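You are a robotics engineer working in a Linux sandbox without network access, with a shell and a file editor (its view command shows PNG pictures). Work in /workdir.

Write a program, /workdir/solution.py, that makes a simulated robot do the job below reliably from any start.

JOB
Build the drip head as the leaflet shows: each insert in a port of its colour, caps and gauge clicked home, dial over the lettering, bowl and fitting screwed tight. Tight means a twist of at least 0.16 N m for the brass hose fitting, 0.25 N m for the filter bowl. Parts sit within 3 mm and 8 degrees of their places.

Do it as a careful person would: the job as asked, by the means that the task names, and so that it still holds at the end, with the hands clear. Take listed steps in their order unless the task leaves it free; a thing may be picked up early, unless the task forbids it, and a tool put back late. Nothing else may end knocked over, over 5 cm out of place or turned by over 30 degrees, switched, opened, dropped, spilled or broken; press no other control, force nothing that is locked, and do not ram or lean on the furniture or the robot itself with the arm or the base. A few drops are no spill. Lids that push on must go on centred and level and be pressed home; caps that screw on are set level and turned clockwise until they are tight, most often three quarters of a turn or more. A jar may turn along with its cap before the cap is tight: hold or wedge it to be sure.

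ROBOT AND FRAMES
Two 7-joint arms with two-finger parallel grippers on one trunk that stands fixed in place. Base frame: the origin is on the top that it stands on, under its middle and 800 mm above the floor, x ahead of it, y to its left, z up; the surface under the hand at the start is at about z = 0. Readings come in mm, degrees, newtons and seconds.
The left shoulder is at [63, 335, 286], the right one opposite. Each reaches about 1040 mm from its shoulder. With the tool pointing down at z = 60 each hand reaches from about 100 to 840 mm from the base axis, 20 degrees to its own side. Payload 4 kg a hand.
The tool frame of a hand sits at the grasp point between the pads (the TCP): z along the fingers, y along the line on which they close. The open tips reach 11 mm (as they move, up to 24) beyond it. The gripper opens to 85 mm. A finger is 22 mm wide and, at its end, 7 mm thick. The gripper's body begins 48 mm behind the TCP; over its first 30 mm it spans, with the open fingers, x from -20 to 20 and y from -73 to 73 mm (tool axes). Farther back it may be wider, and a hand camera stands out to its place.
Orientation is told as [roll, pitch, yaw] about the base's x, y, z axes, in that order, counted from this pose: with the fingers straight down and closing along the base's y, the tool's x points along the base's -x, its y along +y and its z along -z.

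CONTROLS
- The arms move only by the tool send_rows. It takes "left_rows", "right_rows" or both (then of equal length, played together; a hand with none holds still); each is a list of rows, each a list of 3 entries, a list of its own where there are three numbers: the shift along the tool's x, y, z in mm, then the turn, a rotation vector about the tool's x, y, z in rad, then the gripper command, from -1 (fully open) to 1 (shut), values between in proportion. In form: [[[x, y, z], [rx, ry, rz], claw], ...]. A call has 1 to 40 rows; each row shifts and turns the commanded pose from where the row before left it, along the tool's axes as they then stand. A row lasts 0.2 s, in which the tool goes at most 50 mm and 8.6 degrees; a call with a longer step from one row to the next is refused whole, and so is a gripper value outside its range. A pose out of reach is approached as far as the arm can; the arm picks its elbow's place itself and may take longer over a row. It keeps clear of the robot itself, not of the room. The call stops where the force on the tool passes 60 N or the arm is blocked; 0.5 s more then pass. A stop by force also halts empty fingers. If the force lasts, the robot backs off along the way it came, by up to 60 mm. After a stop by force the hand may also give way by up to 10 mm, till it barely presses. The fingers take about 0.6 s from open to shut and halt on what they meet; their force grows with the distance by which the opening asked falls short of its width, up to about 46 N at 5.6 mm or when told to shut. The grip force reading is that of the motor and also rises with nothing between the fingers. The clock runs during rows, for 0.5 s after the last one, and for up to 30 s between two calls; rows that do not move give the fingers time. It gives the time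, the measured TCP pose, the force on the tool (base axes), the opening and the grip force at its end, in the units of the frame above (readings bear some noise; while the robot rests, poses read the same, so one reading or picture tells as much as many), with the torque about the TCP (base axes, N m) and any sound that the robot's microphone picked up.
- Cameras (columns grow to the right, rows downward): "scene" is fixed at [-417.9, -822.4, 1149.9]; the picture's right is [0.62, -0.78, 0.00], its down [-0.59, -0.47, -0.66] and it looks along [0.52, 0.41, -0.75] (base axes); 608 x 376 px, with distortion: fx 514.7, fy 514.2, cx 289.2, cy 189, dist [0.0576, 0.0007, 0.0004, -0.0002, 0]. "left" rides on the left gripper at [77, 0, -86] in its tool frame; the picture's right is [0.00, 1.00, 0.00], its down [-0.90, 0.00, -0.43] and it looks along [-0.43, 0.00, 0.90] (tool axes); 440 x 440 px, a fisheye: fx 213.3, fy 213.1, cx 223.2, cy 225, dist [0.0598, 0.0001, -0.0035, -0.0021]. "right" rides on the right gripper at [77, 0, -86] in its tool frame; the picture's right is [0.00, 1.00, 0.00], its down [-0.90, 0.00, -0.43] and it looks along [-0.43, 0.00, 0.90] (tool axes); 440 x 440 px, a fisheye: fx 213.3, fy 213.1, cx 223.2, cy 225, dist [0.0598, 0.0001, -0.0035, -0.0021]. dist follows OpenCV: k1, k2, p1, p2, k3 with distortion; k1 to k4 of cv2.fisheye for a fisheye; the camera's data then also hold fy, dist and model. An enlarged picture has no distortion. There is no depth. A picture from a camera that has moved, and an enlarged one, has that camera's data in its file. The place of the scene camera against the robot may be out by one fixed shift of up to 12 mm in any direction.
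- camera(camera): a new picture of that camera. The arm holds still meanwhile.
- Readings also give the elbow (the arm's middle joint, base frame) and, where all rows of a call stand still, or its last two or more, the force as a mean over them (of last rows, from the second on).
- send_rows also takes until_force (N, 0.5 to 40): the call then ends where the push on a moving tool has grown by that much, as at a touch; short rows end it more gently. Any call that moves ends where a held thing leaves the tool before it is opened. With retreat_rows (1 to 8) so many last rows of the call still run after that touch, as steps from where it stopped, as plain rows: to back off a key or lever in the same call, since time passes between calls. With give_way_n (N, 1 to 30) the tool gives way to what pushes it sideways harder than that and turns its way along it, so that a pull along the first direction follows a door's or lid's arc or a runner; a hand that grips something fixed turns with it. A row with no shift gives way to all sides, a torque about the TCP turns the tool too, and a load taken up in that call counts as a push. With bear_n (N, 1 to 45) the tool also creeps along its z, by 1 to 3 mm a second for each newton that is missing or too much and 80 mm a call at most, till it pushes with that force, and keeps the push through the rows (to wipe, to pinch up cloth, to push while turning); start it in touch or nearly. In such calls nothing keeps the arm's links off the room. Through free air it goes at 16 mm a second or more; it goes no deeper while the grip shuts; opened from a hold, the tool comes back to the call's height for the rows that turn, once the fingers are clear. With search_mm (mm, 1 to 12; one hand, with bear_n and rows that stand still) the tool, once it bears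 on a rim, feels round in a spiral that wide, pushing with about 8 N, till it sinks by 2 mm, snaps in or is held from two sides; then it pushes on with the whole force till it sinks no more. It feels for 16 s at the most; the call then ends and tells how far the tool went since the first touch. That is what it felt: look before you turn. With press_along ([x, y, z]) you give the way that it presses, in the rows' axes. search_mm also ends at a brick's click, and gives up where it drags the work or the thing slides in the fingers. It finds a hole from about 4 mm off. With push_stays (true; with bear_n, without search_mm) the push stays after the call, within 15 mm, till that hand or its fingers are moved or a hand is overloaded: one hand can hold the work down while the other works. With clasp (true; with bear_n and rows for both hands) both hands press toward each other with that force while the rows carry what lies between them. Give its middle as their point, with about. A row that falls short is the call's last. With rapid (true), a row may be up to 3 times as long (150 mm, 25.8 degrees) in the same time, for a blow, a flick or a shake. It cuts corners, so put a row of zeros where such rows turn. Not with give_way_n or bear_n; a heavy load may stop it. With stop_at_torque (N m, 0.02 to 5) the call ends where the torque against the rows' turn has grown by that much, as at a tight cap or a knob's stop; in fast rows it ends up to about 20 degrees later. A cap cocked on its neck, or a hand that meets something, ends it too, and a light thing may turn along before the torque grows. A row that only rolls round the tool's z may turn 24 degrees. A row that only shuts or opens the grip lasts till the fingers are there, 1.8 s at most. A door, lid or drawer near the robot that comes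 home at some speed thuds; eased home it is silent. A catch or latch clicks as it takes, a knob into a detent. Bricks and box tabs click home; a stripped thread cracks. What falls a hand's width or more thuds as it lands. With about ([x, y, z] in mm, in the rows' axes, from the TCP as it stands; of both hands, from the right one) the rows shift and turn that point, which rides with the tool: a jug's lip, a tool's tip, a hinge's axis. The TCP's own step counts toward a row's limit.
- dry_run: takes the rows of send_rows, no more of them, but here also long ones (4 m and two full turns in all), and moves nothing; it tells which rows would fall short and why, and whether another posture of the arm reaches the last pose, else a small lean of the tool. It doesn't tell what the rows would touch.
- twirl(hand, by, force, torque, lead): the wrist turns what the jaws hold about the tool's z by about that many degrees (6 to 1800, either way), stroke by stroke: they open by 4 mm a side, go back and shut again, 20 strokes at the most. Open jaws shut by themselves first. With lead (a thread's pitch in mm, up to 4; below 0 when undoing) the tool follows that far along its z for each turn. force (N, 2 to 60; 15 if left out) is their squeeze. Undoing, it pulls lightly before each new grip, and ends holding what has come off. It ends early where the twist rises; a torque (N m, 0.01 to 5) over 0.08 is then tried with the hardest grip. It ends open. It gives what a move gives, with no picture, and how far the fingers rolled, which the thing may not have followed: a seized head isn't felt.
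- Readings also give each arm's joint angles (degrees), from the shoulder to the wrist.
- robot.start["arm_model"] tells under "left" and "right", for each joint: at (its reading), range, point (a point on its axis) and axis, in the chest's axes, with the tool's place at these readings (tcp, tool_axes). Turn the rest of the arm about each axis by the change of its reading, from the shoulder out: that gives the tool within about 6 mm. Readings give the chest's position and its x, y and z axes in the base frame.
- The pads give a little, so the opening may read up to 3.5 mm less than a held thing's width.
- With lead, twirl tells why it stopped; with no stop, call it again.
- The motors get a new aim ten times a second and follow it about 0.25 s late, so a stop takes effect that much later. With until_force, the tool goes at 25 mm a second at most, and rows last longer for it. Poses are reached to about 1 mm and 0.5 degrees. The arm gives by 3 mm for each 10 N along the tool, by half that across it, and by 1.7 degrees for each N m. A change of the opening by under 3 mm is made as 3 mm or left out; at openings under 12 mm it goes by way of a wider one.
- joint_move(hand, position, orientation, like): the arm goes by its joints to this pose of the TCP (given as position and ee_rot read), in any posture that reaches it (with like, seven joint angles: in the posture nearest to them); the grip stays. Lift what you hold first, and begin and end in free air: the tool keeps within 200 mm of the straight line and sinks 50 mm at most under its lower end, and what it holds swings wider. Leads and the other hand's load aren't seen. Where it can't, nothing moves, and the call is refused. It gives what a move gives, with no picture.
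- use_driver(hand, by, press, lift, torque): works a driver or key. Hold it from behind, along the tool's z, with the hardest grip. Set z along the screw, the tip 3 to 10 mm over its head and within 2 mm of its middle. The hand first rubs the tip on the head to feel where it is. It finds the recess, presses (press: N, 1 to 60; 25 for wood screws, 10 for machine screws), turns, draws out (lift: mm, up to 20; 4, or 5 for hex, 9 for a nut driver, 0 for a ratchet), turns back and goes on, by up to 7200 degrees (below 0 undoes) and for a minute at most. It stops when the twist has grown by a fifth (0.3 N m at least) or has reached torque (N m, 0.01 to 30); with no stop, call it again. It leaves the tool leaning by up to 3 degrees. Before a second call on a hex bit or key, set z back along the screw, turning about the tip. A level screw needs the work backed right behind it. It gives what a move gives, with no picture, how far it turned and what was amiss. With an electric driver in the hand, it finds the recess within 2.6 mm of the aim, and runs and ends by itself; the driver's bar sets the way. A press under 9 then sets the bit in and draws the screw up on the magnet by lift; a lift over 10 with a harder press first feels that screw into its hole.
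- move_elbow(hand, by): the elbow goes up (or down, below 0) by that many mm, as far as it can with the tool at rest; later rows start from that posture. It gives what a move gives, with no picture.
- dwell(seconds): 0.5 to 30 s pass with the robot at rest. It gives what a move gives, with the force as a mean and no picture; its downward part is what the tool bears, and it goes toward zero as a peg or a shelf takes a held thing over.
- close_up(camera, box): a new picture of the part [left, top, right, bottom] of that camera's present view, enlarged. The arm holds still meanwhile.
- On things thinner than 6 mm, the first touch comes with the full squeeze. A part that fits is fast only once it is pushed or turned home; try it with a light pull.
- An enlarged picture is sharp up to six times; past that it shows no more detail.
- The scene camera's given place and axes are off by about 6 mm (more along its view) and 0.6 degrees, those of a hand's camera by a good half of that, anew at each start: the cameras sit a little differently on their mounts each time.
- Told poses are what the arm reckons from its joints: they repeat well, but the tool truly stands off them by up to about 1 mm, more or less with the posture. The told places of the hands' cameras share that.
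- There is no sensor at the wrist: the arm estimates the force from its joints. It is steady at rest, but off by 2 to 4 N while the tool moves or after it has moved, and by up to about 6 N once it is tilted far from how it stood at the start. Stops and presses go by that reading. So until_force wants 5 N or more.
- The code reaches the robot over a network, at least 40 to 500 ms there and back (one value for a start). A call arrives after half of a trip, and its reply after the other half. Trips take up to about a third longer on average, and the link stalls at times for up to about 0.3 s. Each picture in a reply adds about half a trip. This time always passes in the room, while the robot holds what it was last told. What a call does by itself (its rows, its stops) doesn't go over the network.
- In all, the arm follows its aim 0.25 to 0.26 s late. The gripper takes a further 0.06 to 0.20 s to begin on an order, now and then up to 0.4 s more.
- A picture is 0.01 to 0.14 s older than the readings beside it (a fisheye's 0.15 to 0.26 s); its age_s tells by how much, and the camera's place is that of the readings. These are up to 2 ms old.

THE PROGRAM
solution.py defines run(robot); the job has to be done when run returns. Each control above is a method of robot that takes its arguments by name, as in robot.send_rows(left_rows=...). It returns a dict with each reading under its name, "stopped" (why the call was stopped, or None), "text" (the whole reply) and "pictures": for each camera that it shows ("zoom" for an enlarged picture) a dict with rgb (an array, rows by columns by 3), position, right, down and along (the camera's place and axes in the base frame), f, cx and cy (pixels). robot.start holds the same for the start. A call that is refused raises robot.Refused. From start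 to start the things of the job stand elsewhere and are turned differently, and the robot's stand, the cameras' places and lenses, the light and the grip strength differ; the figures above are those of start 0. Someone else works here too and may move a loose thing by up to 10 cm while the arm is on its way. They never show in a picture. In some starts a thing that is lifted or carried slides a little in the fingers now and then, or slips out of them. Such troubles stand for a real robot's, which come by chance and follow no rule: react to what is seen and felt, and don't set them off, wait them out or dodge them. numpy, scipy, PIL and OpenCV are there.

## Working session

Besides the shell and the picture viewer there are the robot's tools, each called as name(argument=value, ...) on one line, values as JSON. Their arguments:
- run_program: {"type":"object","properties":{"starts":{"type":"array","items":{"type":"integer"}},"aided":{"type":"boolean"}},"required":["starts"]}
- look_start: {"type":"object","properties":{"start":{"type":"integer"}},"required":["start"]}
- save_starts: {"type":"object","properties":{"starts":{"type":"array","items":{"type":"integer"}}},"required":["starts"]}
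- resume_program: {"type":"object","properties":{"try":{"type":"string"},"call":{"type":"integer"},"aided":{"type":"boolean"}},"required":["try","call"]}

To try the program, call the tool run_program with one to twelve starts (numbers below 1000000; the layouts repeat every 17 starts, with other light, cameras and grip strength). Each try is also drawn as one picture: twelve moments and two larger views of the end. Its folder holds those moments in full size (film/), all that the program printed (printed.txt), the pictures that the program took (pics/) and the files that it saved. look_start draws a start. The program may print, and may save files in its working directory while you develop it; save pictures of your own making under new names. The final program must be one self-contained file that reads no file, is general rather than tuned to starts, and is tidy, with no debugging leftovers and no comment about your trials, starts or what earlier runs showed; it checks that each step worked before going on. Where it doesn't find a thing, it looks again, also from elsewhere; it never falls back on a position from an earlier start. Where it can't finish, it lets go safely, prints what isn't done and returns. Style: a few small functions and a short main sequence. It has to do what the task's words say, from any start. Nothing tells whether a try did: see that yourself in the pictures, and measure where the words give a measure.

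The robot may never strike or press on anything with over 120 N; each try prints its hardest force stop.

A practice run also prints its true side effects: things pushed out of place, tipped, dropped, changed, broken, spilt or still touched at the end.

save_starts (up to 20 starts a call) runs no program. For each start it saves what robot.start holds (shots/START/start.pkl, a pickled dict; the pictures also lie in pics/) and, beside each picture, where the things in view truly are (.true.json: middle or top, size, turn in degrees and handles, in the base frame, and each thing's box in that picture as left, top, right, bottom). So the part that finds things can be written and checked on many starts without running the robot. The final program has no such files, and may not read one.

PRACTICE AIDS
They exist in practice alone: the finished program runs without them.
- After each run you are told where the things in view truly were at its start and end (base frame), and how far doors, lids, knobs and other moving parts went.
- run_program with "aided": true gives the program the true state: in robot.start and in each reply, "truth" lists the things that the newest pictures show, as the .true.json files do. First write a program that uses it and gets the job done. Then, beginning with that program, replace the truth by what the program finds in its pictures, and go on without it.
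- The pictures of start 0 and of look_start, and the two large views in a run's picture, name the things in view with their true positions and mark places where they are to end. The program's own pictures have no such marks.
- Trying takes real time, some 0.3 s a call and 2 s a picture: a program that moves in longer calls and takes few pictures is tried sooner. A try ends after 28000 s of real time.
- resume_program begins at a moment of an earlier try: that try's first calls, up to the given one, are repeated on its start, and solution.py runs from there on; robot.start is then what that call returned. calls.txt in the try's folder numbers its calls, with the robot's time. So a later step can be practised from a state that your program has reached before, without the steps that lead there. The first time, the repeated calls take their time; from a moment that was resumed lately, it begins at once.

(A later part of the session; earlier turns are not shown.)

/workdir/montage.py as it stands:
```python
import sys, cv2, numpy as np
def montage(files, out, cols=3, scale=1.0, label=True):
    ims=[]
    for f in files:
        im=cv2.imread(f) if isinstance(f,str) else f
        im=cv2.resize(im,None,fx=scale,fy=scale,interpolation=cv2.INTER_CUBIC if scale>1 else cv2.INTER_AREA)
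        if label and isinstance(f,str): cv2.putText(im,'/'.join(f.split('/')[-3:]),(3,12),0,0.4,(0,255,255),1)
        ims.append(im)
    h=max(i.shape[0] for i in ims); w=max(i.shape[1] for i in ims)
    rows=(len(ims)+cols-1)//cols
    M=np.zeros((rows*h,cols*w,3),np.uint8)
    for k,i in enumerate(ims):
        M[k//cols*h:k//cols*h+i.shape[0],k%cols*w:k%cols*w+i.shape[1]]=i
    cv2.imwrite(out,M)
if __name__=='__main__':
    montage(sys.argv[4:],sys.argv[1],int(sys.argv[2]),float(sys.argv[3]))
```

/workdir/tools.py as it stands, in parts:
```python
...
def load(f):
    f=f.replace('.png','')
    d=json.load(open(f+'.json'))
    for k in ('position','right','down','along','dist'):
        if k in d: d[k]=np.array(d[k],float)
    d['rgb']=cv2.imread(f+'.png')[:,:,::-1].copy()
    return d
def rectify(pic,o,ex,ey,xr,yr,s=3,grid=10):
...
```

run_program(starts=[0,1,2,3,4,5,6,7,8], aided=true)

```text
start 0: the program ran to its end; ended at 26 s after 19 calls; force stops 0; side effects: none; picture: runs/006_start0/film.png
truly, at the start (base frame, mm): red flow insert middle [249.0, -427.0, 27.0], turned -33.0 degrees; green flow insert middle [190.0, -524.0, 14.0], turned -43.0 degrees; blue flow insert middle [400.0, -368.0, 27.0], turned 155.0 degrees; blue flow insert middle [288.0, -469.0, 27.0], turned -151.0 degrees; red flow insert middle [213.0, -480.0, 27.0], turned 80.0 degrees; green flow insert middle [379.0, -540.0, 7.0], turned -179.0 degrees; inlet strainer middle [244.0, 93.0, 27.0], turned -161.0 degrees; orange seal middle [298.0, 145.0, 24.0], turned -90.0 degrees; filter screen middle [203.0, -18.0, 38.0], turned -13.0 degrees; barbed cap middle [108.0, -423.0, 14.0], turned 23.0 degrees; barbed cap middle [205.0, -243.0, 37.0],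 turned -90.0 degrees; barbed cap middle [256.0, -386.0, 27.0], turned -13.0 degrees; barbed cap middle [181.0, -563.0, 14.0], turned 58.0 degrees; barbed cap middle [165.0, -466.0, 15.0], turned -102.0 degrees; barbed cap middle [141.0, -515.0, 14.0], turned 8.0 degrees; brass hose fitting middle [167.0, 206.0, 17.0], turned -72.0 degrees
truly, at the end (base frame, mm): red flow insert middle [249.0, -427.0, 27.0], turned -33.0 degrees; green flow insert middle [190.0, -524.0, 14.0], turned -43.0 degrees; blue flow insert middle [400.0, -368.0, 27.0], turned 155.0 degrees; blue flow insert middle [288.0, -469.0, 27.0], turned -151.0 degrees; red flow insert middle [213.0, -480.0, 27.0], turned 80.0 degrees; green flow insert middle [379.0, -540.0, 7.0], turned -179.0 degrees; inlet strainer middle [244.0, 93.0, 27.0], turned -161.0 degrees; orange seal middle [298.0, 145.0, 24.0], turned -90.0 degrees; filter screen middle [203.0, -18.0, 38.0], turned -13.0 degrees; barbed cap middle [108.0, -423.0, 14.0], turned 23.0 degrees; barbed cap middle [205.0, -243.0, 37.0], turned -90.0 degrees; barbed cap middle [256.0, -386.0, 27.0], turned -13.0 degrees; barbed cap middle [181.0, -563.0, 14.0], turned 58.0 degrees; barbed cap middle [165.0, -466.0, 15.0], turned -102.0 degrees; barbed cap middle [141.0, -515.0, 14.0], turned 8.0 degrees; brass hose fitting middle [167.0, 206.0, 17.0], turned -72.0 degrees
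1.36 times; it has an f, cx and cy of its own (440, 440, 3)
1.36 times; it has an f, cx and cy of its own (440, 440, 3)
1.36 times; it has an f, cx and cy of its own (440, 440, 3)
1.36 times; it has an f, cx and cy of its own (440, 440, 3)
1.36 times; it has an f, cx and cy of its own (440, 440, 3)

start 1: the program ran to its end; ended at 26 s after 19 calls; force stops 0; side effects: none; picture: runs/006_start1/film.png
truly, at the start (base frame, mm): red flow insert middle [381.0, -336.0, 27.0], turned -70.0 degrees; green flow insert middle [169.0, -462.0, 14.0], turned 89.0 degrees; blue flow insert middle [384.0, -243.0, 27.0], turned -1.0 degrees; blue flow insert middle [339.0, -283.0, 27.0], turned 105.0 degrees; red flow insert middle [162.0, -356.0, 14.0], turned 18.0 degrees; green flow insert middle [393.0, -449.0, 14.0], turned 45.0 degrees; inlet strainer middle [194.0, 198.0, 27.0], turned 96.0 degrees; orange seal middle [298.0, 245.0, 24.0], turned -90.0 degrees; filter screen middle [240.0, 193.0, 38.0], turned 25.0 degrees; barbed cap middle [241.0, 264.0, 27.0], turned 17.0 degrees; barbed cap middle [129.0, 146.0, 14.0], turned 30.0 degrees; barbed cap middle [150.0, -414.0, 14.0], turned -37.0 degrees; barbed cap middle [210.0, -360.0, 27.0], turned 43.0 degrees; barbed cap middle [286.0, -323.0, 27.0], turned 86.0 degrees; barbed cap middle [341.0, -339.0, 27.0], turned 99.0 degrees; brass hose fitting middle [214.0, 332.0, 17.0], turned 10.0 degrees
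truly, at the end (base frame, mm): red flow insert middle [381.0, -336.0, 27.0], turned -70.0 degrees; green flow insert middle [169.0, -462.0, 14.0], turned 89.0 degrees; blue flow insert middle [384.0, -243.0, 27.0], turned -1.0 degrees; blue flow insert middle [339.0, -283.0, 27.0], turned 105.0 degrees; red flow insert middle [162.0, -356.0, 14.0], turned 18.0 degrees; green flow insert middle [393.0, -449.0, 14.0], turned 45.0 degrees; inlet strainer middle [194.0, 198.0, 27.0], turned 96.0 degrees; orange seal middle [298.0, 245.0, 24.0], turned -90.0 degrees; filter screen middle [240.0, 193.0, 38.0], turned 25.0 degrees; barbed cap middle [241.0, 264.0, 27.0], turned 17.0 degrees; barbed cap middle [129.0, 146.0, 14.0], turned 30.0 degrees; barbed cap middle [150.0, -414.0, 14.0], turned -37.0 degrees; barbed cap middle [210.0, -360.0, 27.0], turned 43.0 degrees; barbed cap middle [286.0, -323.0, 27.0], turned 86.0 degrees; barbed cap middle [341.0, -339.0, 27.0], turned 99.0 degrees; brass hose fitting middle [214.0, 332.0, 17.0], turned 10.0 degrees
1.36 times; it has an f, cx and cy of its own (440, 440, 3)
1.36 times; it has an f, cx and cy of its own (440, 440, 3)
1.36 times; it has an f, cx and cy of its own (440, 440, 3)
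1.36 times; it has an f, cx and cy of its own (440, 440, 3)
1.36 times; it has an f, cx and cy of its own (440, 440, 3)

start 2: the program ran to its end; ended at 28 s after 19 calls; force stops 0; side effects: none; picture: runs/006_start2/film.png
truly, at the start (base frame, mm): red flow insert middle [356.0, -737.0, 14.0], turned -43.0 degrees; green flow insert middle [271.0, -565.0, 27.0], turned 117.0 degrees; blue flow insert middle [210.0, -674.0, 27.0], turned -128.0 degrees; blue flow insert middle [176.0, -671.0, 14.0], turned -89.0 degrees; red flow insert middle [321.0, -566.0, 27.0], turned -88.0 degrees; green flow insert middle [395.0, -608.0, 27.0], turned 40.0 degrees; inlet strainer middle [257.0, 43.0, 14.0], turned 179.0 degrees; orange seal middle [298.0, -55.0, 24.0], turned -90.0 degrees; filter screen middle [217.0, -237.0, 38.0], turned 4.0 degrees; barbed cap middle [278.0, -634.0, 27.0], turned 32.0 degrees; barbed cap middle [152.0, -708.0, 14.0], turned 12.0 degrees; barbed cap middle [234.0, -576.0, 27.0], turned 29.0 degrees; barbed cap middle [115.0, -660.0, 14.0], turned -84.0 degrees; barbed cap middle [223.0, -331.0, 27.0], turned -9.0 degrees; barbed cap middle [188.0, -755.0, 14.0], turned 107.0 degrees; brass hose fitting middle [205.0, -20.0, 30.0], turned 51.0 degrees
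truly, at the end (base frame, mm): red flow insert middle [356.0, -737.0, 14.0], turned -43.0 degrees; green flow insert middle [271.0, -565.0, 27.0], turned 117.0 degrees; blue flow insert middle [210.0, -674.0, 27.0], turned -128.0 degrees; blue flow insert middle [176.0, -671.0, 14.0], turned -89.0 degrees; red flow insert middle [321.0, -566.0, 27.0], turned -88.0 degrees; green flow insert middle [395.0, -608.0, 27.0], turned 40.0 degrees; inlet strainer middle [257.0, 43.0, 14.0], turned 179.0 degrees; orange seal middle [298.0, -55.0, 24.0], turned -90.0 degrees; filter screen middle [217.0, -237.0, 38.0], turned 4.0 degrees; barbed cap middle [278.0, -634.0, 27.0], turned 32.0 degrees; barbed cap middle [152.0, -708.0, 14.0], turned 12.0 degrees; barbed cap middle [234.0, -576.0, 27.0], turned 29.0 degrees; barbed cap middle [115.0, -660.0, 14.0], turned -84.0 degrees; barbed cap middle [223.0, -331.0, 27.0], turned -9.0 degrees; barbed cap middle [188.0, -755.0, 14.0], turned 107.0 degrees; brass hose fitting middle [205.0, -20.0, 30.0], turned 51.0 degrees
1.36 times; it has an f, cx and cy of its own (440, 440, 3)
1.36 times; it has an f, cx and cy of its own (440, 440, 3)
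1.36 times; it has an f, cx and cy of its own (440, 440, 3)
1.36 times; it has an f, cx and cy of its own (440, 440, 3)
1.36 times; it has an f, cx and cy of its own (440, 440, 3)

start 3: the program ran to its end; ended at 32 s after 19 calls; force stops 0; side effects: none; picture: runs/006_start3/film.png
truly, at the start (base frame, mm): red flow insert middle [365.0, -389.0, 27.0], turned -118.0 degrees; green flow insert middle [283.0, -378.0, 27.0], turned 28.0 degrees; blue flow insert middle [332.0, -402.0, 27.0], turned 69.0 degrees; blue flow insert middle [131.0, -394.0, 14.0], turned 2.0 degrees; red flow insert middle [381.0, -444.0, 27.0], turned -59.0 degrees; green flow insert middle [385.0, -521.0, 14.0], turned 133.0 degrees; inlet strainer middle [125.0, 24.0, 14.0], turned -50.0 degrees; orange seal middle [298.0, 145.0, 24.0], turned -90.0 degrees; filter screen middle [205.0, 94.0, 38.0], turned -46.0 degrees; barbed cap middle [229.0, -372.0, 27.0], turned 14.0 degrees; barbed cap middle [205.0, -243.0, 37.0], turned -90.0 degrees; barbed cap middle [283.0, -417.0, 27.0], turned 179.0 degrees; barbed cap middle [178.0, -564.0, 14.0], turned 152.0 degrees; barbed cap middle [128.0, -457.0, 14.0], turned 33.0 degrees; barbed cap middle [261.0, -483.0, 27.0], turned -114.0 degrees; brass hose fitting middle [246.0, 232.0, 17.0], turned 22.0 degrees
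truly, at the end (base frame, mm): red flow insert middle [365.0, -389.0, 27.0], turned -118.0 degrees; green flow insert middle [283.0, -378.0, 27.0], turned 28.0 degrees; blue flow insert middle [332.0, -402.0, 27.0], turned 69.0 degrees; blue flow insert middle [131.0, -394.0, 14.0], turned 2.0 degrees; red flow insert middle [381.0, -444.0, 27.0], turned -59.0 degrees; green flow insert middle [385.0, -521.0, 14.0], turned 133.0 degrees; inlet strainer middle [125.0, 24.0, 14.0], turned -50.0 degrees; orange seal middle [298.0, 145.0, 24.0], turned -90.0 degrees; filter screen middle [205.0, 94.0, 38.0], turned -46.0 degrees; barbed cap middle [229.0, -372.0, 27.0], turned 14.0 degrees; barbed cap middle [205.0, -243.0, 37.0], turned -90.0 degrees; barbed cap middle [283.0, -417.0, 27.0], turned 179.0 degrees; barbed cap middle [178.0, -564.0, 14.0], turned 152.0 degrees; barbed cap middle [128.0, -457.0, 14.0], turned 33.0 degrees; barbed cap middle [261.0, -483.0, 27.0], turned -114.0 degrees; brass hose fitting middle [246.0, 232.0, 17.0], turned 22.0 degrees
1.36 times; it has an f, cx and cy of its own (440, 440, 3)
1.36 times; it has an f, cx and cy of its own (440, 440, 3)
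1.36 times; it has an f, cx and cy of its own (440, 440, 3)
1.36 times; it has an f, cx and cy of its own (440, 440, 3)
1.36 times; it has an f, cx and cy of its own (440, 440, 3)

start 4: the program ran to its end; ended at 27 s after 19 calls; force stops 0; side effects: none; picture: runs/006_start4/film.png
truly, at the start (base frame, mm): red flow insert middle [278.0, -411.0, 27.0], turned -24.0 degrees; green flow insert middle [397.0, -422.0, 27.0], turned 6.0 degrees; blue flow insert middle [350.0, -575.0, 14.0], turned 114.0 degrees; blue flow insert middle [200.0, -463.0, 27.0], turned 109.0 degrees; red flow insert middle [193.0, -562.0, 14.0], turned 104.0 degrees; green flow insert middle [312.0, -405.0, 27.0], turned 66.0 degrees; inlet strainer middle [137.0, 24.0, 14.0], turned 117.0 degrees; orange seal middle [298.0, 145.0, 24.0], turned -90.0 degrees; filter screen middle [211.0, 56.0, 38.0], turned -10.0 degrees; barbed cap middle [138.0, 83.0, 14.0], turned -139.0 degrees; barbed cap middle [388.0, -323.0, 27.0], turned 49.0 degrees; barbed cap middle [144.0, -552.0, 14.0], turned -86.0 degrees; barbed cap middle [312.0, -453.0, 27.0], turned -52.0 degrees; barbed cap middle [367.0, -535.0, 14.0], turned 7.0 degrees; barbed cap middle [114.0, -400.0, 14.0], turned -3.0 degrees; brass hose fitting middle [192.0, 292.0, 17.0], turned -100.0 degrees
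truly, at the end (base frame, mm): red flow insert middle [278.0, -411.0, 27.0], turned -24.0 degrees; green flow insert middle [397.0, -422.0, 27.0], turned 6.0 degrees; blue flow insert middle [350.0, -575.0, 14.0], turned 114.0 degrees; blue flow insert middle [200.0, -463.0, 27.0], turned 109.0 degrees; red flow insert middle [193.0, -562.0, 14.0], turned 104.0 degrees; green flow insert middle [312.0, -405.0, 27.0], turned 66.0 degrees; inlet strainer middle [137.0, 24.0, 14.0], turned 117.0 degrees; orange seal middle [298.0, 145.0, 24.0], turned -90.0 degrees; filter screen middle [211.0, 56.0, 38.0], turned -10.0 degrees; barbed cap middle [138.0, 83.0, 14.0], turned -139.0 degrees; barbed cap middle [388.0, -323.0, 27.0], turned 49.0 degrees; barbed cap middle [144.0, -552.0, 14.0], turned -86.0 degrees; barbed cap middle [312.0, -453.0, 27.0], turned -52.0 degrees; barbed cap middle [367.0, -535.0, 14.0], turned 7.0 degrees; barbed cap middle [114.0, -400.0, 14.0], turned -3.0 degrees; brass hose fitting middle [192.0, 292.0, 17.0], turned -100.0 degrees
1.36 times; it has an f, cx and cy of its own (440, 440, 3)
1.36 times; it has an f, cx and cy of its own (440, 440, 3)
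1.36 times; it has an f, cx and cy of its own (440, 440, 3)
1.36 times; it has an f, cx and cy of its own (440, 440, 3)
1.36 times; it has an f, cx and cy of its own (440, 440, 3)

start 5: the program ran to its end; ended at 34 s after 19 calls; force stops 0; side effects: none; picture: runs/006_start5/film.png
truly, at the start (base frame, mm): red flow insert middle [134.0, -617.0, 14.0], turned -71.0 degrees; green flow insert middle [388.0, -427.0, 27.0], turned 130.0 degrees; blue flow insert middle [278.0, -601.0, 27.0], turned 155.0 degrees; blue flow insert middle [301.0, -457.0, 27.0], turned -89.0 degrees; red flow insert middle [175.0, -648.0, 14.0], turned 69.0 degrees; green flow insert middle [293.0, -549.0, 27.0], turned 76.0 degrees; inlet strainer middle [245.0, -53.0, 27.0], turned 76.0 degrees; orange seal middle [298.0, 45.0, 24.0], turned -90.0 degrees; filter screen middle [172.0, -16.0, 25.0], turned 63.0 degrees; barbed cap middle [216.0, -556.0, 27.0], turned 79.0 degrees; barbed cap middle [205.0, -343.0, 37.0], turned -90.0 degrees; barbed cap middle [108.0, -558.0, 14.0], turned 84.0 degrees; barbed cap middle [366.0, -539.0, 27.0], turned 132.0 degrees; barbed cap middle [164.0, -568.0, 14.0], turned -40.0 degrees; barbed cap middle [344.0, -622.0, 15.0], turned -160.0 degrees; brass hose fitting middle [121.0, 64.0, 17.0], turned 159.0 degrees
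truly, at the end (base frame, mm): red flow insert middle [134.0, -617.0, 14.0], turned -71.0 degrees; green flow insert middle [388.0, -427.0, 27.0], turned 130.0 degrees; blue flow insert middle [278.0, -601.0, 27.0], turned 155.0 degrees; blue flow insert middle [301.0, -457.0, 27.0], turned -89.0 degrees; red flow insert middle [175.0, -648.0, 14.0], turned 69.0 degrees; green flow insert middle [293.0, -549.0, 27.0], turned 76.0 degrees; inlet strainer middle [245.0, -53.0, 27.0], turned 76.0 degrees; orange seal middle [298.0, 45.0, 24.0], turned -90.0 degrees; filter screen middle [172.0, -16.0, 25.0], turned 63.0 degrees; barbed cap middle [216.0, -556.0, 27.0], turned 79.0 degrees; barbed cap middle [205.0, -343.0, 37.0], turned -90.0 degrees; barbed cap middle [108.0, -558.0, 14.0], turned 84.0 degrees; barbed cap middle [366.0, -539.0, 27.0], turned 132.0 degrees; barbed cap middle [164.0, -568.0, 14.0], turned -40.0 degrees; barbed cap middle [344.0, -622.0, 15.0], turned -160.0 degrees; brass hose fitting middle [121.0, 64.0, 17.0], turned 159.0 degrees
1.36 times; it has an f, cx and cy of its own (440, 440, 3)
1.36 times; it has an f, cx and cy of its own (440, 440, 3)
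1.36 times; it has an f, cx and cy of its own (440, 440, 3)
1.36 times; it has an f, cx and cy of its own (440, 440, 3)
1.36 times; it has an f, cx and cy of its own (440, 440, 3)

start 6: the program ran to its end; ended at 25 s after 19 calls; force stops 0; side effects: none; picture: runs/006_start6/film.png
truly, at the start (base frame, mm): red flow insert middle [113.0, -687.0, 14.0], turned -126.0 degrees; green flow insert middle [292.0, -631.0, 27.0], turned 41.0 degrees; blue flow insert middle [312.0, -559.0, 27.0], turned -171.0 degrees; blue flow insert middle [220.0, -700.0, 27.0], turned -48.0 degrees; red flow insert middle [192.0, -634.0, 27.0], turned 110.0 degrees; green flow insert middle [261.0, -579.0, 27.0], turned 130.0 degrees; inlet strainer middle [101.0, -75.0, 8.0], turned 68.0 degrees; orange seal middle [298.0, -55.0, 24.0], turned -90.0 degrees; filter screen middle [236.0, 48.0, 25.0], turned -160.0 degrees; barbed cap middle [205.0, -385.0, 37.0], turned -90.0 degrees; barbed cap middle [353.0, -724.0, 14.0], turned -75.0 degrees; barbed cap middle [339.0, -637.0, 27.0], turned -2.0 degrees; barbed cap middle [269.0, -693.0, 27.0], turned 28.0 degrees; barbed cap middle [368.0, -759.0, 14.0], turned -164.0 degrees; barbed cap middle [179.0, -753.0, 14.0], turned -148.0 degrees; brass hose fitting middle [152.0, 11.0, 17.0], turned 130.0 degrees
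truly, at the end (base frame, mm): red flow insert middle [113.0, -687.0, 14.0], turned -126.0 degrees; green flow insert middle [292.0, -631.0, 27.0], turned 41.0 degrees; blue flow insert middle [312.0, -559.0, 27.0], turned -171.0 degrees; blue flow insert middle [220.0, -700.0, 27.0], turned -48.0 degrees; red flow insert middle [192.0, -634.0, 27.0], turned 110.0 degrees; green flow insert middle [261.0, -579.0, 27.0], turned 130.0 degrees; inlet strainer middle [101.0, -75.0, 8.0], turned 68.0 degrees; orange seal middle [298.0, -55.0, 24.0], turned -90.0 degrees; filter screen middle [236.0, 48.0, 25.0], turned -160.0 degrees; barbed cap middle [205.0, -385.0, 37.0], turned -90.0 degrees; barbed cap middle [353.0, -724.0, 14.0], turned -75.0 degrees; barbed cap middle [339.0, -637.0, 27.0], turned -2.0 degrees; barbed cap middle [269.0, -693.0, 27.0], turned 28.0 degrees; barbed cap middle [368.0, -759.0, 14.0], turned -164.0 degrees; barbed cap middle [179.0, -753.0, 14.0], turned -148.0 degrees; brass hose fitting middle [152.0, 11.0, 17.0], turned 130.0 degrees
1.36 times; it has an f, cx and cy of its own (440, 440, 3)
1.36 times; it has an f, cx and cy of its own (440, 440, 3)
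1.36 times; it has an f, cx and cy of its own (440, 440, 3)
1.36 times; it has an f, cx and cy of its own (440, 440, 3)
1.36 times; it has an f, cx and cy of its own (440, 440, 3)

start 7: the program ran to its end; ended at 28 s after 19 calls; force stops 0; side effects: none; picture: runs/006_start7/film.png
truly, at the start (base frame, mm): red flow insert middle [358.0, -353.0, 14.0], turned -83.0 degrees; green flow insert middle [373.0, -207.0, 27.0], turned -169.0 degrees; blue flow insert middle [178.0, -344.0, 14.0], turned -147.0 degrees; blue flow insert middle [359.0, -326.0, 14.0], turned -95.0 degrees; red flow insert middle [217.0, -207.0, 27.0], turned -48.0 degrees; green flow insert middle [364.0, -170.0, 27.0], turned 37.0 degrees; inlet strainer middle [256.0, 259.0, 27.0], turned 33.0 degrees; orange seal middle [298.0, 345.0, 24.0], turned -90.0 degrees; filter screen middle [151.0, 259.0, 25.0], turned -36.0 degrees; barbed cap middle [205.0, 15.0, 37.0], turned -90.0 degrees; barbed cap middle [207.0, 151.0, 27.0], turned -24.0 degrees; barbed cap middle [308.0, -217.0, 27.0], turned -12.0 degrees; barbed cap middle [248.0, -261.0, 27.0], turned 11.0 degrees; barbed cap middle [130.0, -254.0, 14.0], turned -163.0 degrees; barbed cap middle [387.0, -251.0, 27.0], turned -23.0 degrees; brass hose fitting middle [147.0, 430.0, 17.0], turned 150.0 degrees
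truly, at the end (base frame, mm): red flow insert middle [358.0, -353.0, 14.0], turned -83.0 degrees; green flow insert middle [373.0, -207.0, 27.0], turned -169.0 degrees; blue flow insert middle [178.0, -344.0, 14.0], turned -147.0 degrees; blue flow insert middle [359.0, -326.0, 14.0], turned -95.0 degrees; red flow insert middle [217.0, -207.0, 27.0], turned -48.0 degrees; green flow insert middle [364.0, -170.0, 27.0], turned 37.0 degrees; inlet strainer middle [256.0, 259.0, 27.0], turned 33.0 degrees; orange seal middle [298.0, 345.0, 24.0], turned -90.0 degrees; filter screen middle [151.0, 259.0, 25.0], turned -36.0 degrees; barbed cap middle [205.0, 15.0, 37.0], turned -90.0 degrees; barbed cap middle [207.0, 151.0, 27.0], turned -24.0 degrees; barbed cap middle [308.0, -217.0, 27.0], turned -12.0 degrees; barbed cap middle [248.0, -261.0, 27.0], turned 11.0 degrees; barbed cap middle [130.0, -254.0, 14.0], turned -163.0 degrees; barbed cap middle [387.0, -251.0, 27.0], turned -23.0 degrees; brass hose fitting middle [147.0, 430.0, 17.0], turned 150.0 degrees
1.36 times; it has an f, cx and cy of its own (440, 440, 3)
1.36 times; it has an f, cx and cy of its own (440, 440, 3)
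1.36 times; it has an f, cx and cy of its own (440, 440, 3)
1.36 times; it has an f, cx and cy of its own (440, 440, 3)
1.36 times; it has an f, cx and cy of its own (440, 440, 3)

start 8: the program ran to its end; ended at 34 s after 19 calls; force stops 0; side effects: none; picture: runs/006_start8/film.png
truly, at the start (base frame, mm): red flow insert middle [362.0, -494.0, 27.0], turned -155.0 degrees; green flow insert middle [270.0, -577.0, 27.0], turned -8.0 degrees; blue flow insert middle [246.0, -473.0, 27.0], turned 78.0 degrees; blue flow insert middle [224.0, -536.0, 27.0], turned 69.0 degrees; red flow insert middle [377.0, -650.0, 14.0], turned 154.0 degrees; green flow insert middle [295.0, -481.0, 27.0], turned 162.0 degrees; inlet strainer middle [119.0, 21.0, 14.0], turned 69.0 degrees; orange seal middle [298.0, 45.0, 24.0], turned -90.0 degrees; filter screen middle [120.0, -22.0, 25.0], turned 149.0 degrees; barbed cap middle [213.0, -113.0, 27.0], turned 151.0 degrees; barbed cap middle [127.0, -573.0, 14.0], turned -126.0 degrees; barbed cap middle [295.0, -519.0, 27.0], turned 164.0 degrees; barbed cap middle [133.0, -635.0, 14.0], turned 139.0 degrees; barbed cap middle [153.0, -519.0, 14.0], turned 173.0 degrees; barbed cap middle [370.0, -602.0, 27.0], turned -138.0 degrees; brass hose fitting middle [207.0, 78.0, 30.0], turned 152.0 degrees
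truly, at the end (base frame, mm): red flow insert middle [362.0, -494.0, 27.0], turned -155.0 degrees; green flow insert middle [270.0, -577.0, 27.0], turned -8.0 degrees; blue flow insert middle [246.0, -473.0, 27.0], turned 78.0 degrees; blue flow insert middle [224.0, -536.0, 27.0], turned 69.0 degrees; red flow insert middle [377.0, -650.0, 14.0], turned 154.0 degrees; green flow insert middle [295.0, -481.0, 27.0], turned 162.0 degrees; inlet strainer middle [119.0, 21.0, 14.0], turned 69.0 degrees; orange seal middle [298.0, 45.0, 24.0], turned -90.0 degrees; filter screen middle [120.0, -22.0, 25.0], turned 149.0 degrees; barbed cap middle [213.0, -113.0, 27.0], turned 151.0 degrees; barbed cap middle [127.0, -573.0, 14.0], turned -126.0 degrees; barbed cap middle [295.0, -519.0, 27.0], turned 164.0 degrees; barbed cap middle [133.0, -635.0, 14.0], turned 139.0 degrees; barbed cap middle [153.0, -519.0, 14.0], turned 173.0 degrees; barbed cap middle [370.0, -602.0, 27.0], turned -138.0 degrees; brass hose fitting middle [207.0, 78.0, 30.0], turned 152.0 degrees
1.36 times; it has an f, cx and cy of its own (440, 440, 3)
1.36 times; it has an f, cx and cy of its own (440, 440, 3)
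1.36 times; it has an f, cx and cy of its own (440, 440, 3)
1.36 times; it has an f, cx and cy of its own (440, 440, 3)
1.36 times; it has an f, cx and cy of its own (440, 440, 3)
```

```bash
cd /workdir; cat runs/006_start0/pics/0*zoom.json | head -c 600; python3 - <<'E'
import glob
from montage import montage
fs=[]
for s in (0,2,5):
    fs+=sorted(glob.glob(f'runs/006_start{s}/pics/*zoom.png'))[:4]
montage(fs,'v/a.png',4,1)
E
```

```text
{"position": [269.8, -554.7, 405.8], "right": [0.0015, 1.0, 0.0008], "down": [0.9029, -0.0017, 0.4299], "along": [0.4299, 0.0001, -0.9029], "f": 289.8, "cx": 227.5, "cy": 370.8, "age_s": 0.199}{"position": [270.5, -354.2, 405.7], "right": [0.0012, 1.0, 0.001], "down": [0.9028, -0.0015, 0.43], "along": [0.43, 0.0003, -0.9028], "f": 289.8, "cx": 227.5, "cy": 370.8, "age_s": 0.188}{"position": [271.4, -154.9, 405.9], "right": [0.001, 1.0, 0.0007], "down": [0.9035, -0.0012, 0.4286], "along": [0.4286, 0.0002, -0.9035], "f": 289.8, "cx": 227.5, "cy": 370.8, "age_s": 0.183}{"position": [271.4, 45.3, 
```

View /workdir/v/a.png

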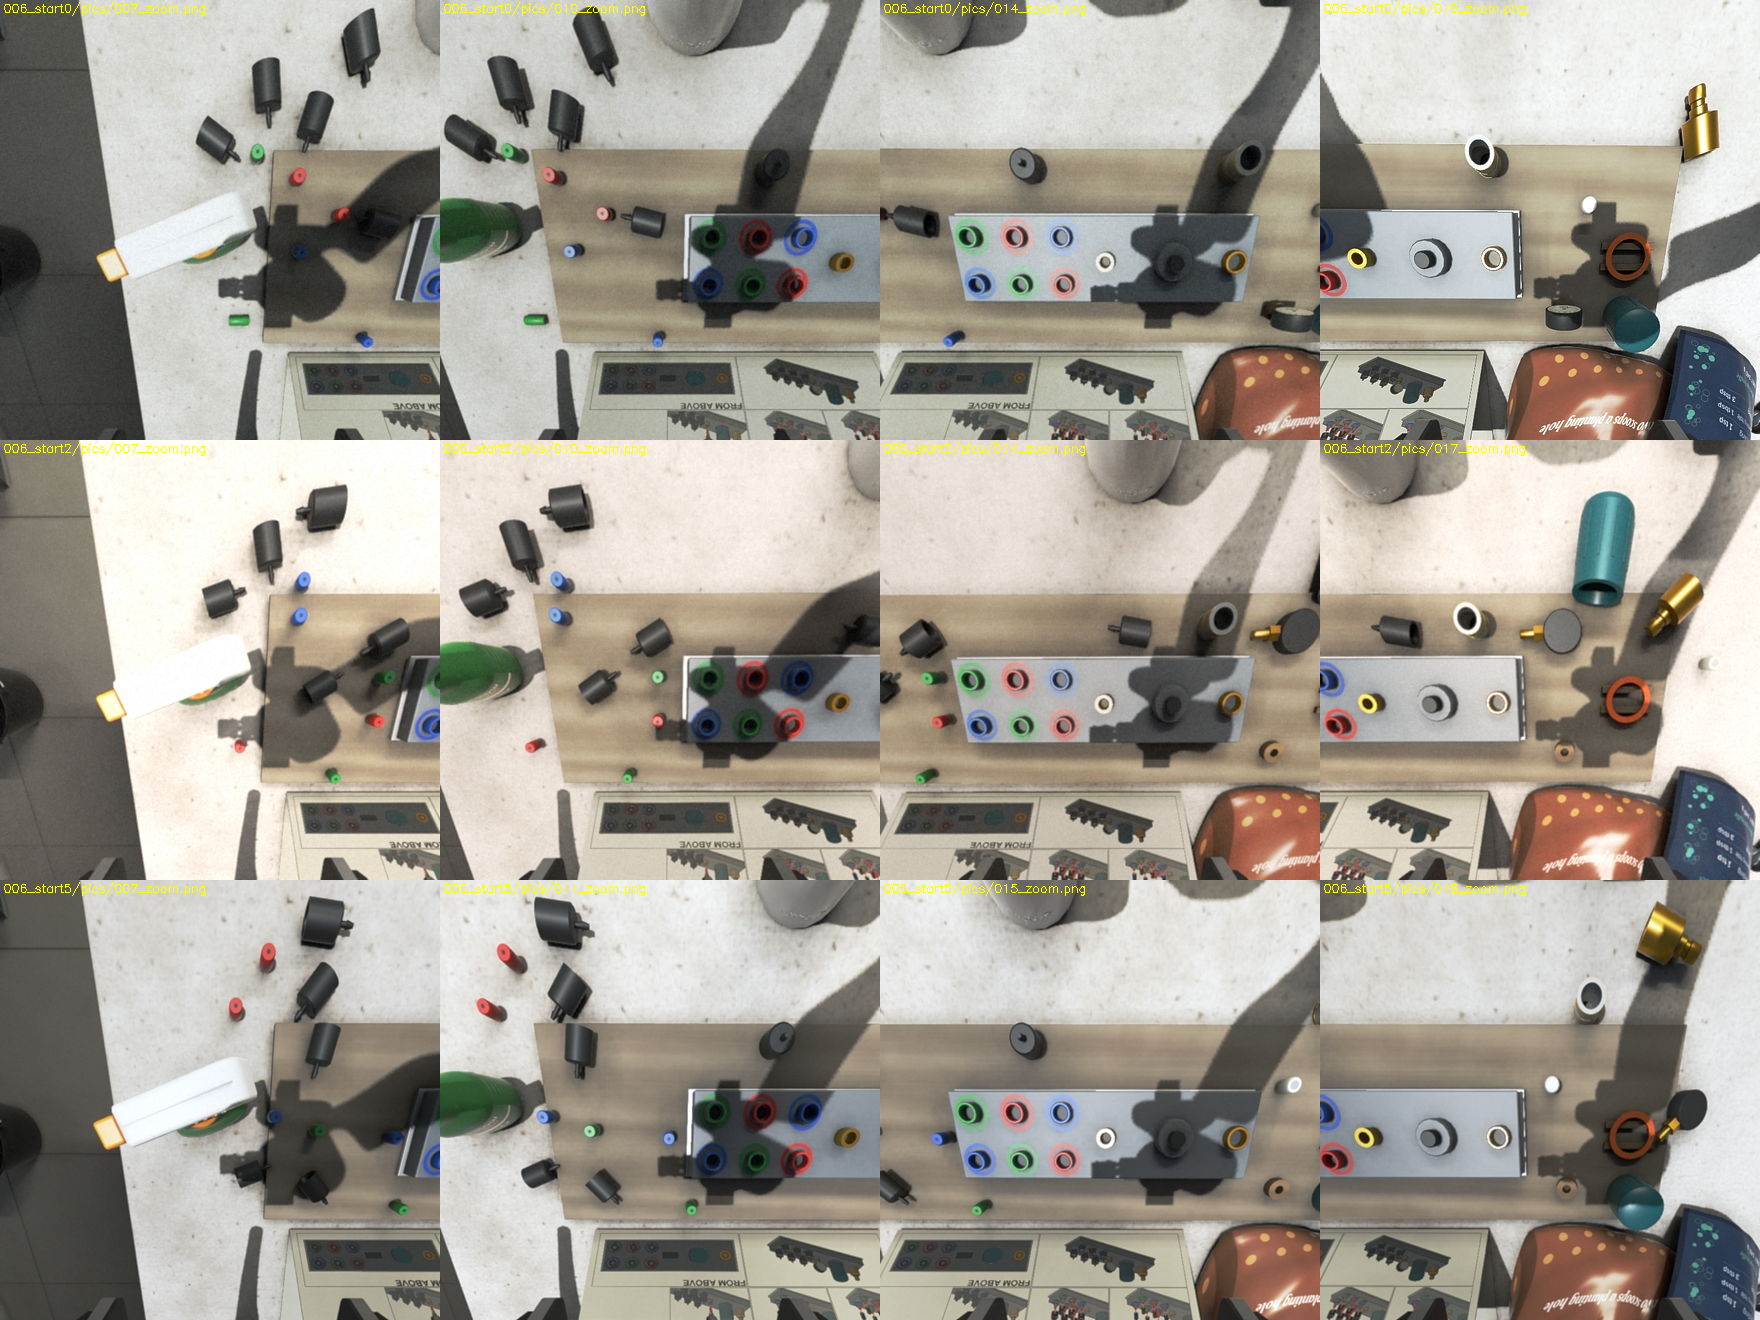

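```bash
cd /workdir
python3 - <<'E'
from tools import *
from montage import montage
import glob
ims=[]
p=load('runs/005_start7/pics/055_left')
ims.append(rectify(p,[0,-400,0],[1,0,0],[0,0,-1],(0,620),(-380,20),1.2,20))
ims.append(rectify(p,[0,0,0],[1,0,0],[0,0,-1],(-150,470),(-380,20),1.2,20))
p=load('runs/005_start7/pics/055_left')
ims.append(rectify(p,[0,-210,0],[1,0,0],[0,0,-1],(100,720),(-380,20),1.2,20))
p=load('shots/16/pics/000_scene')
ims.append(rectify(p,[0,-55-745,0],[1,0,0],[0,0,-1],(0,620),(-380,20),1.2,20))
montage(ims,'v/a.png',2,1)
fs=sorted(glob.glob('runs/006_start7/pics/*t.png'))[2:]
ims=[rectify(load(f),[0,345,13],[0,1,0],[1,0,0],(y-280,y+280),(-60,560),1.0,20) for f,y in zip(fs[::2],(-700,-300,100))]
montage(ims,'v/b.png',3,1)
E
```

```text
(no output)
```

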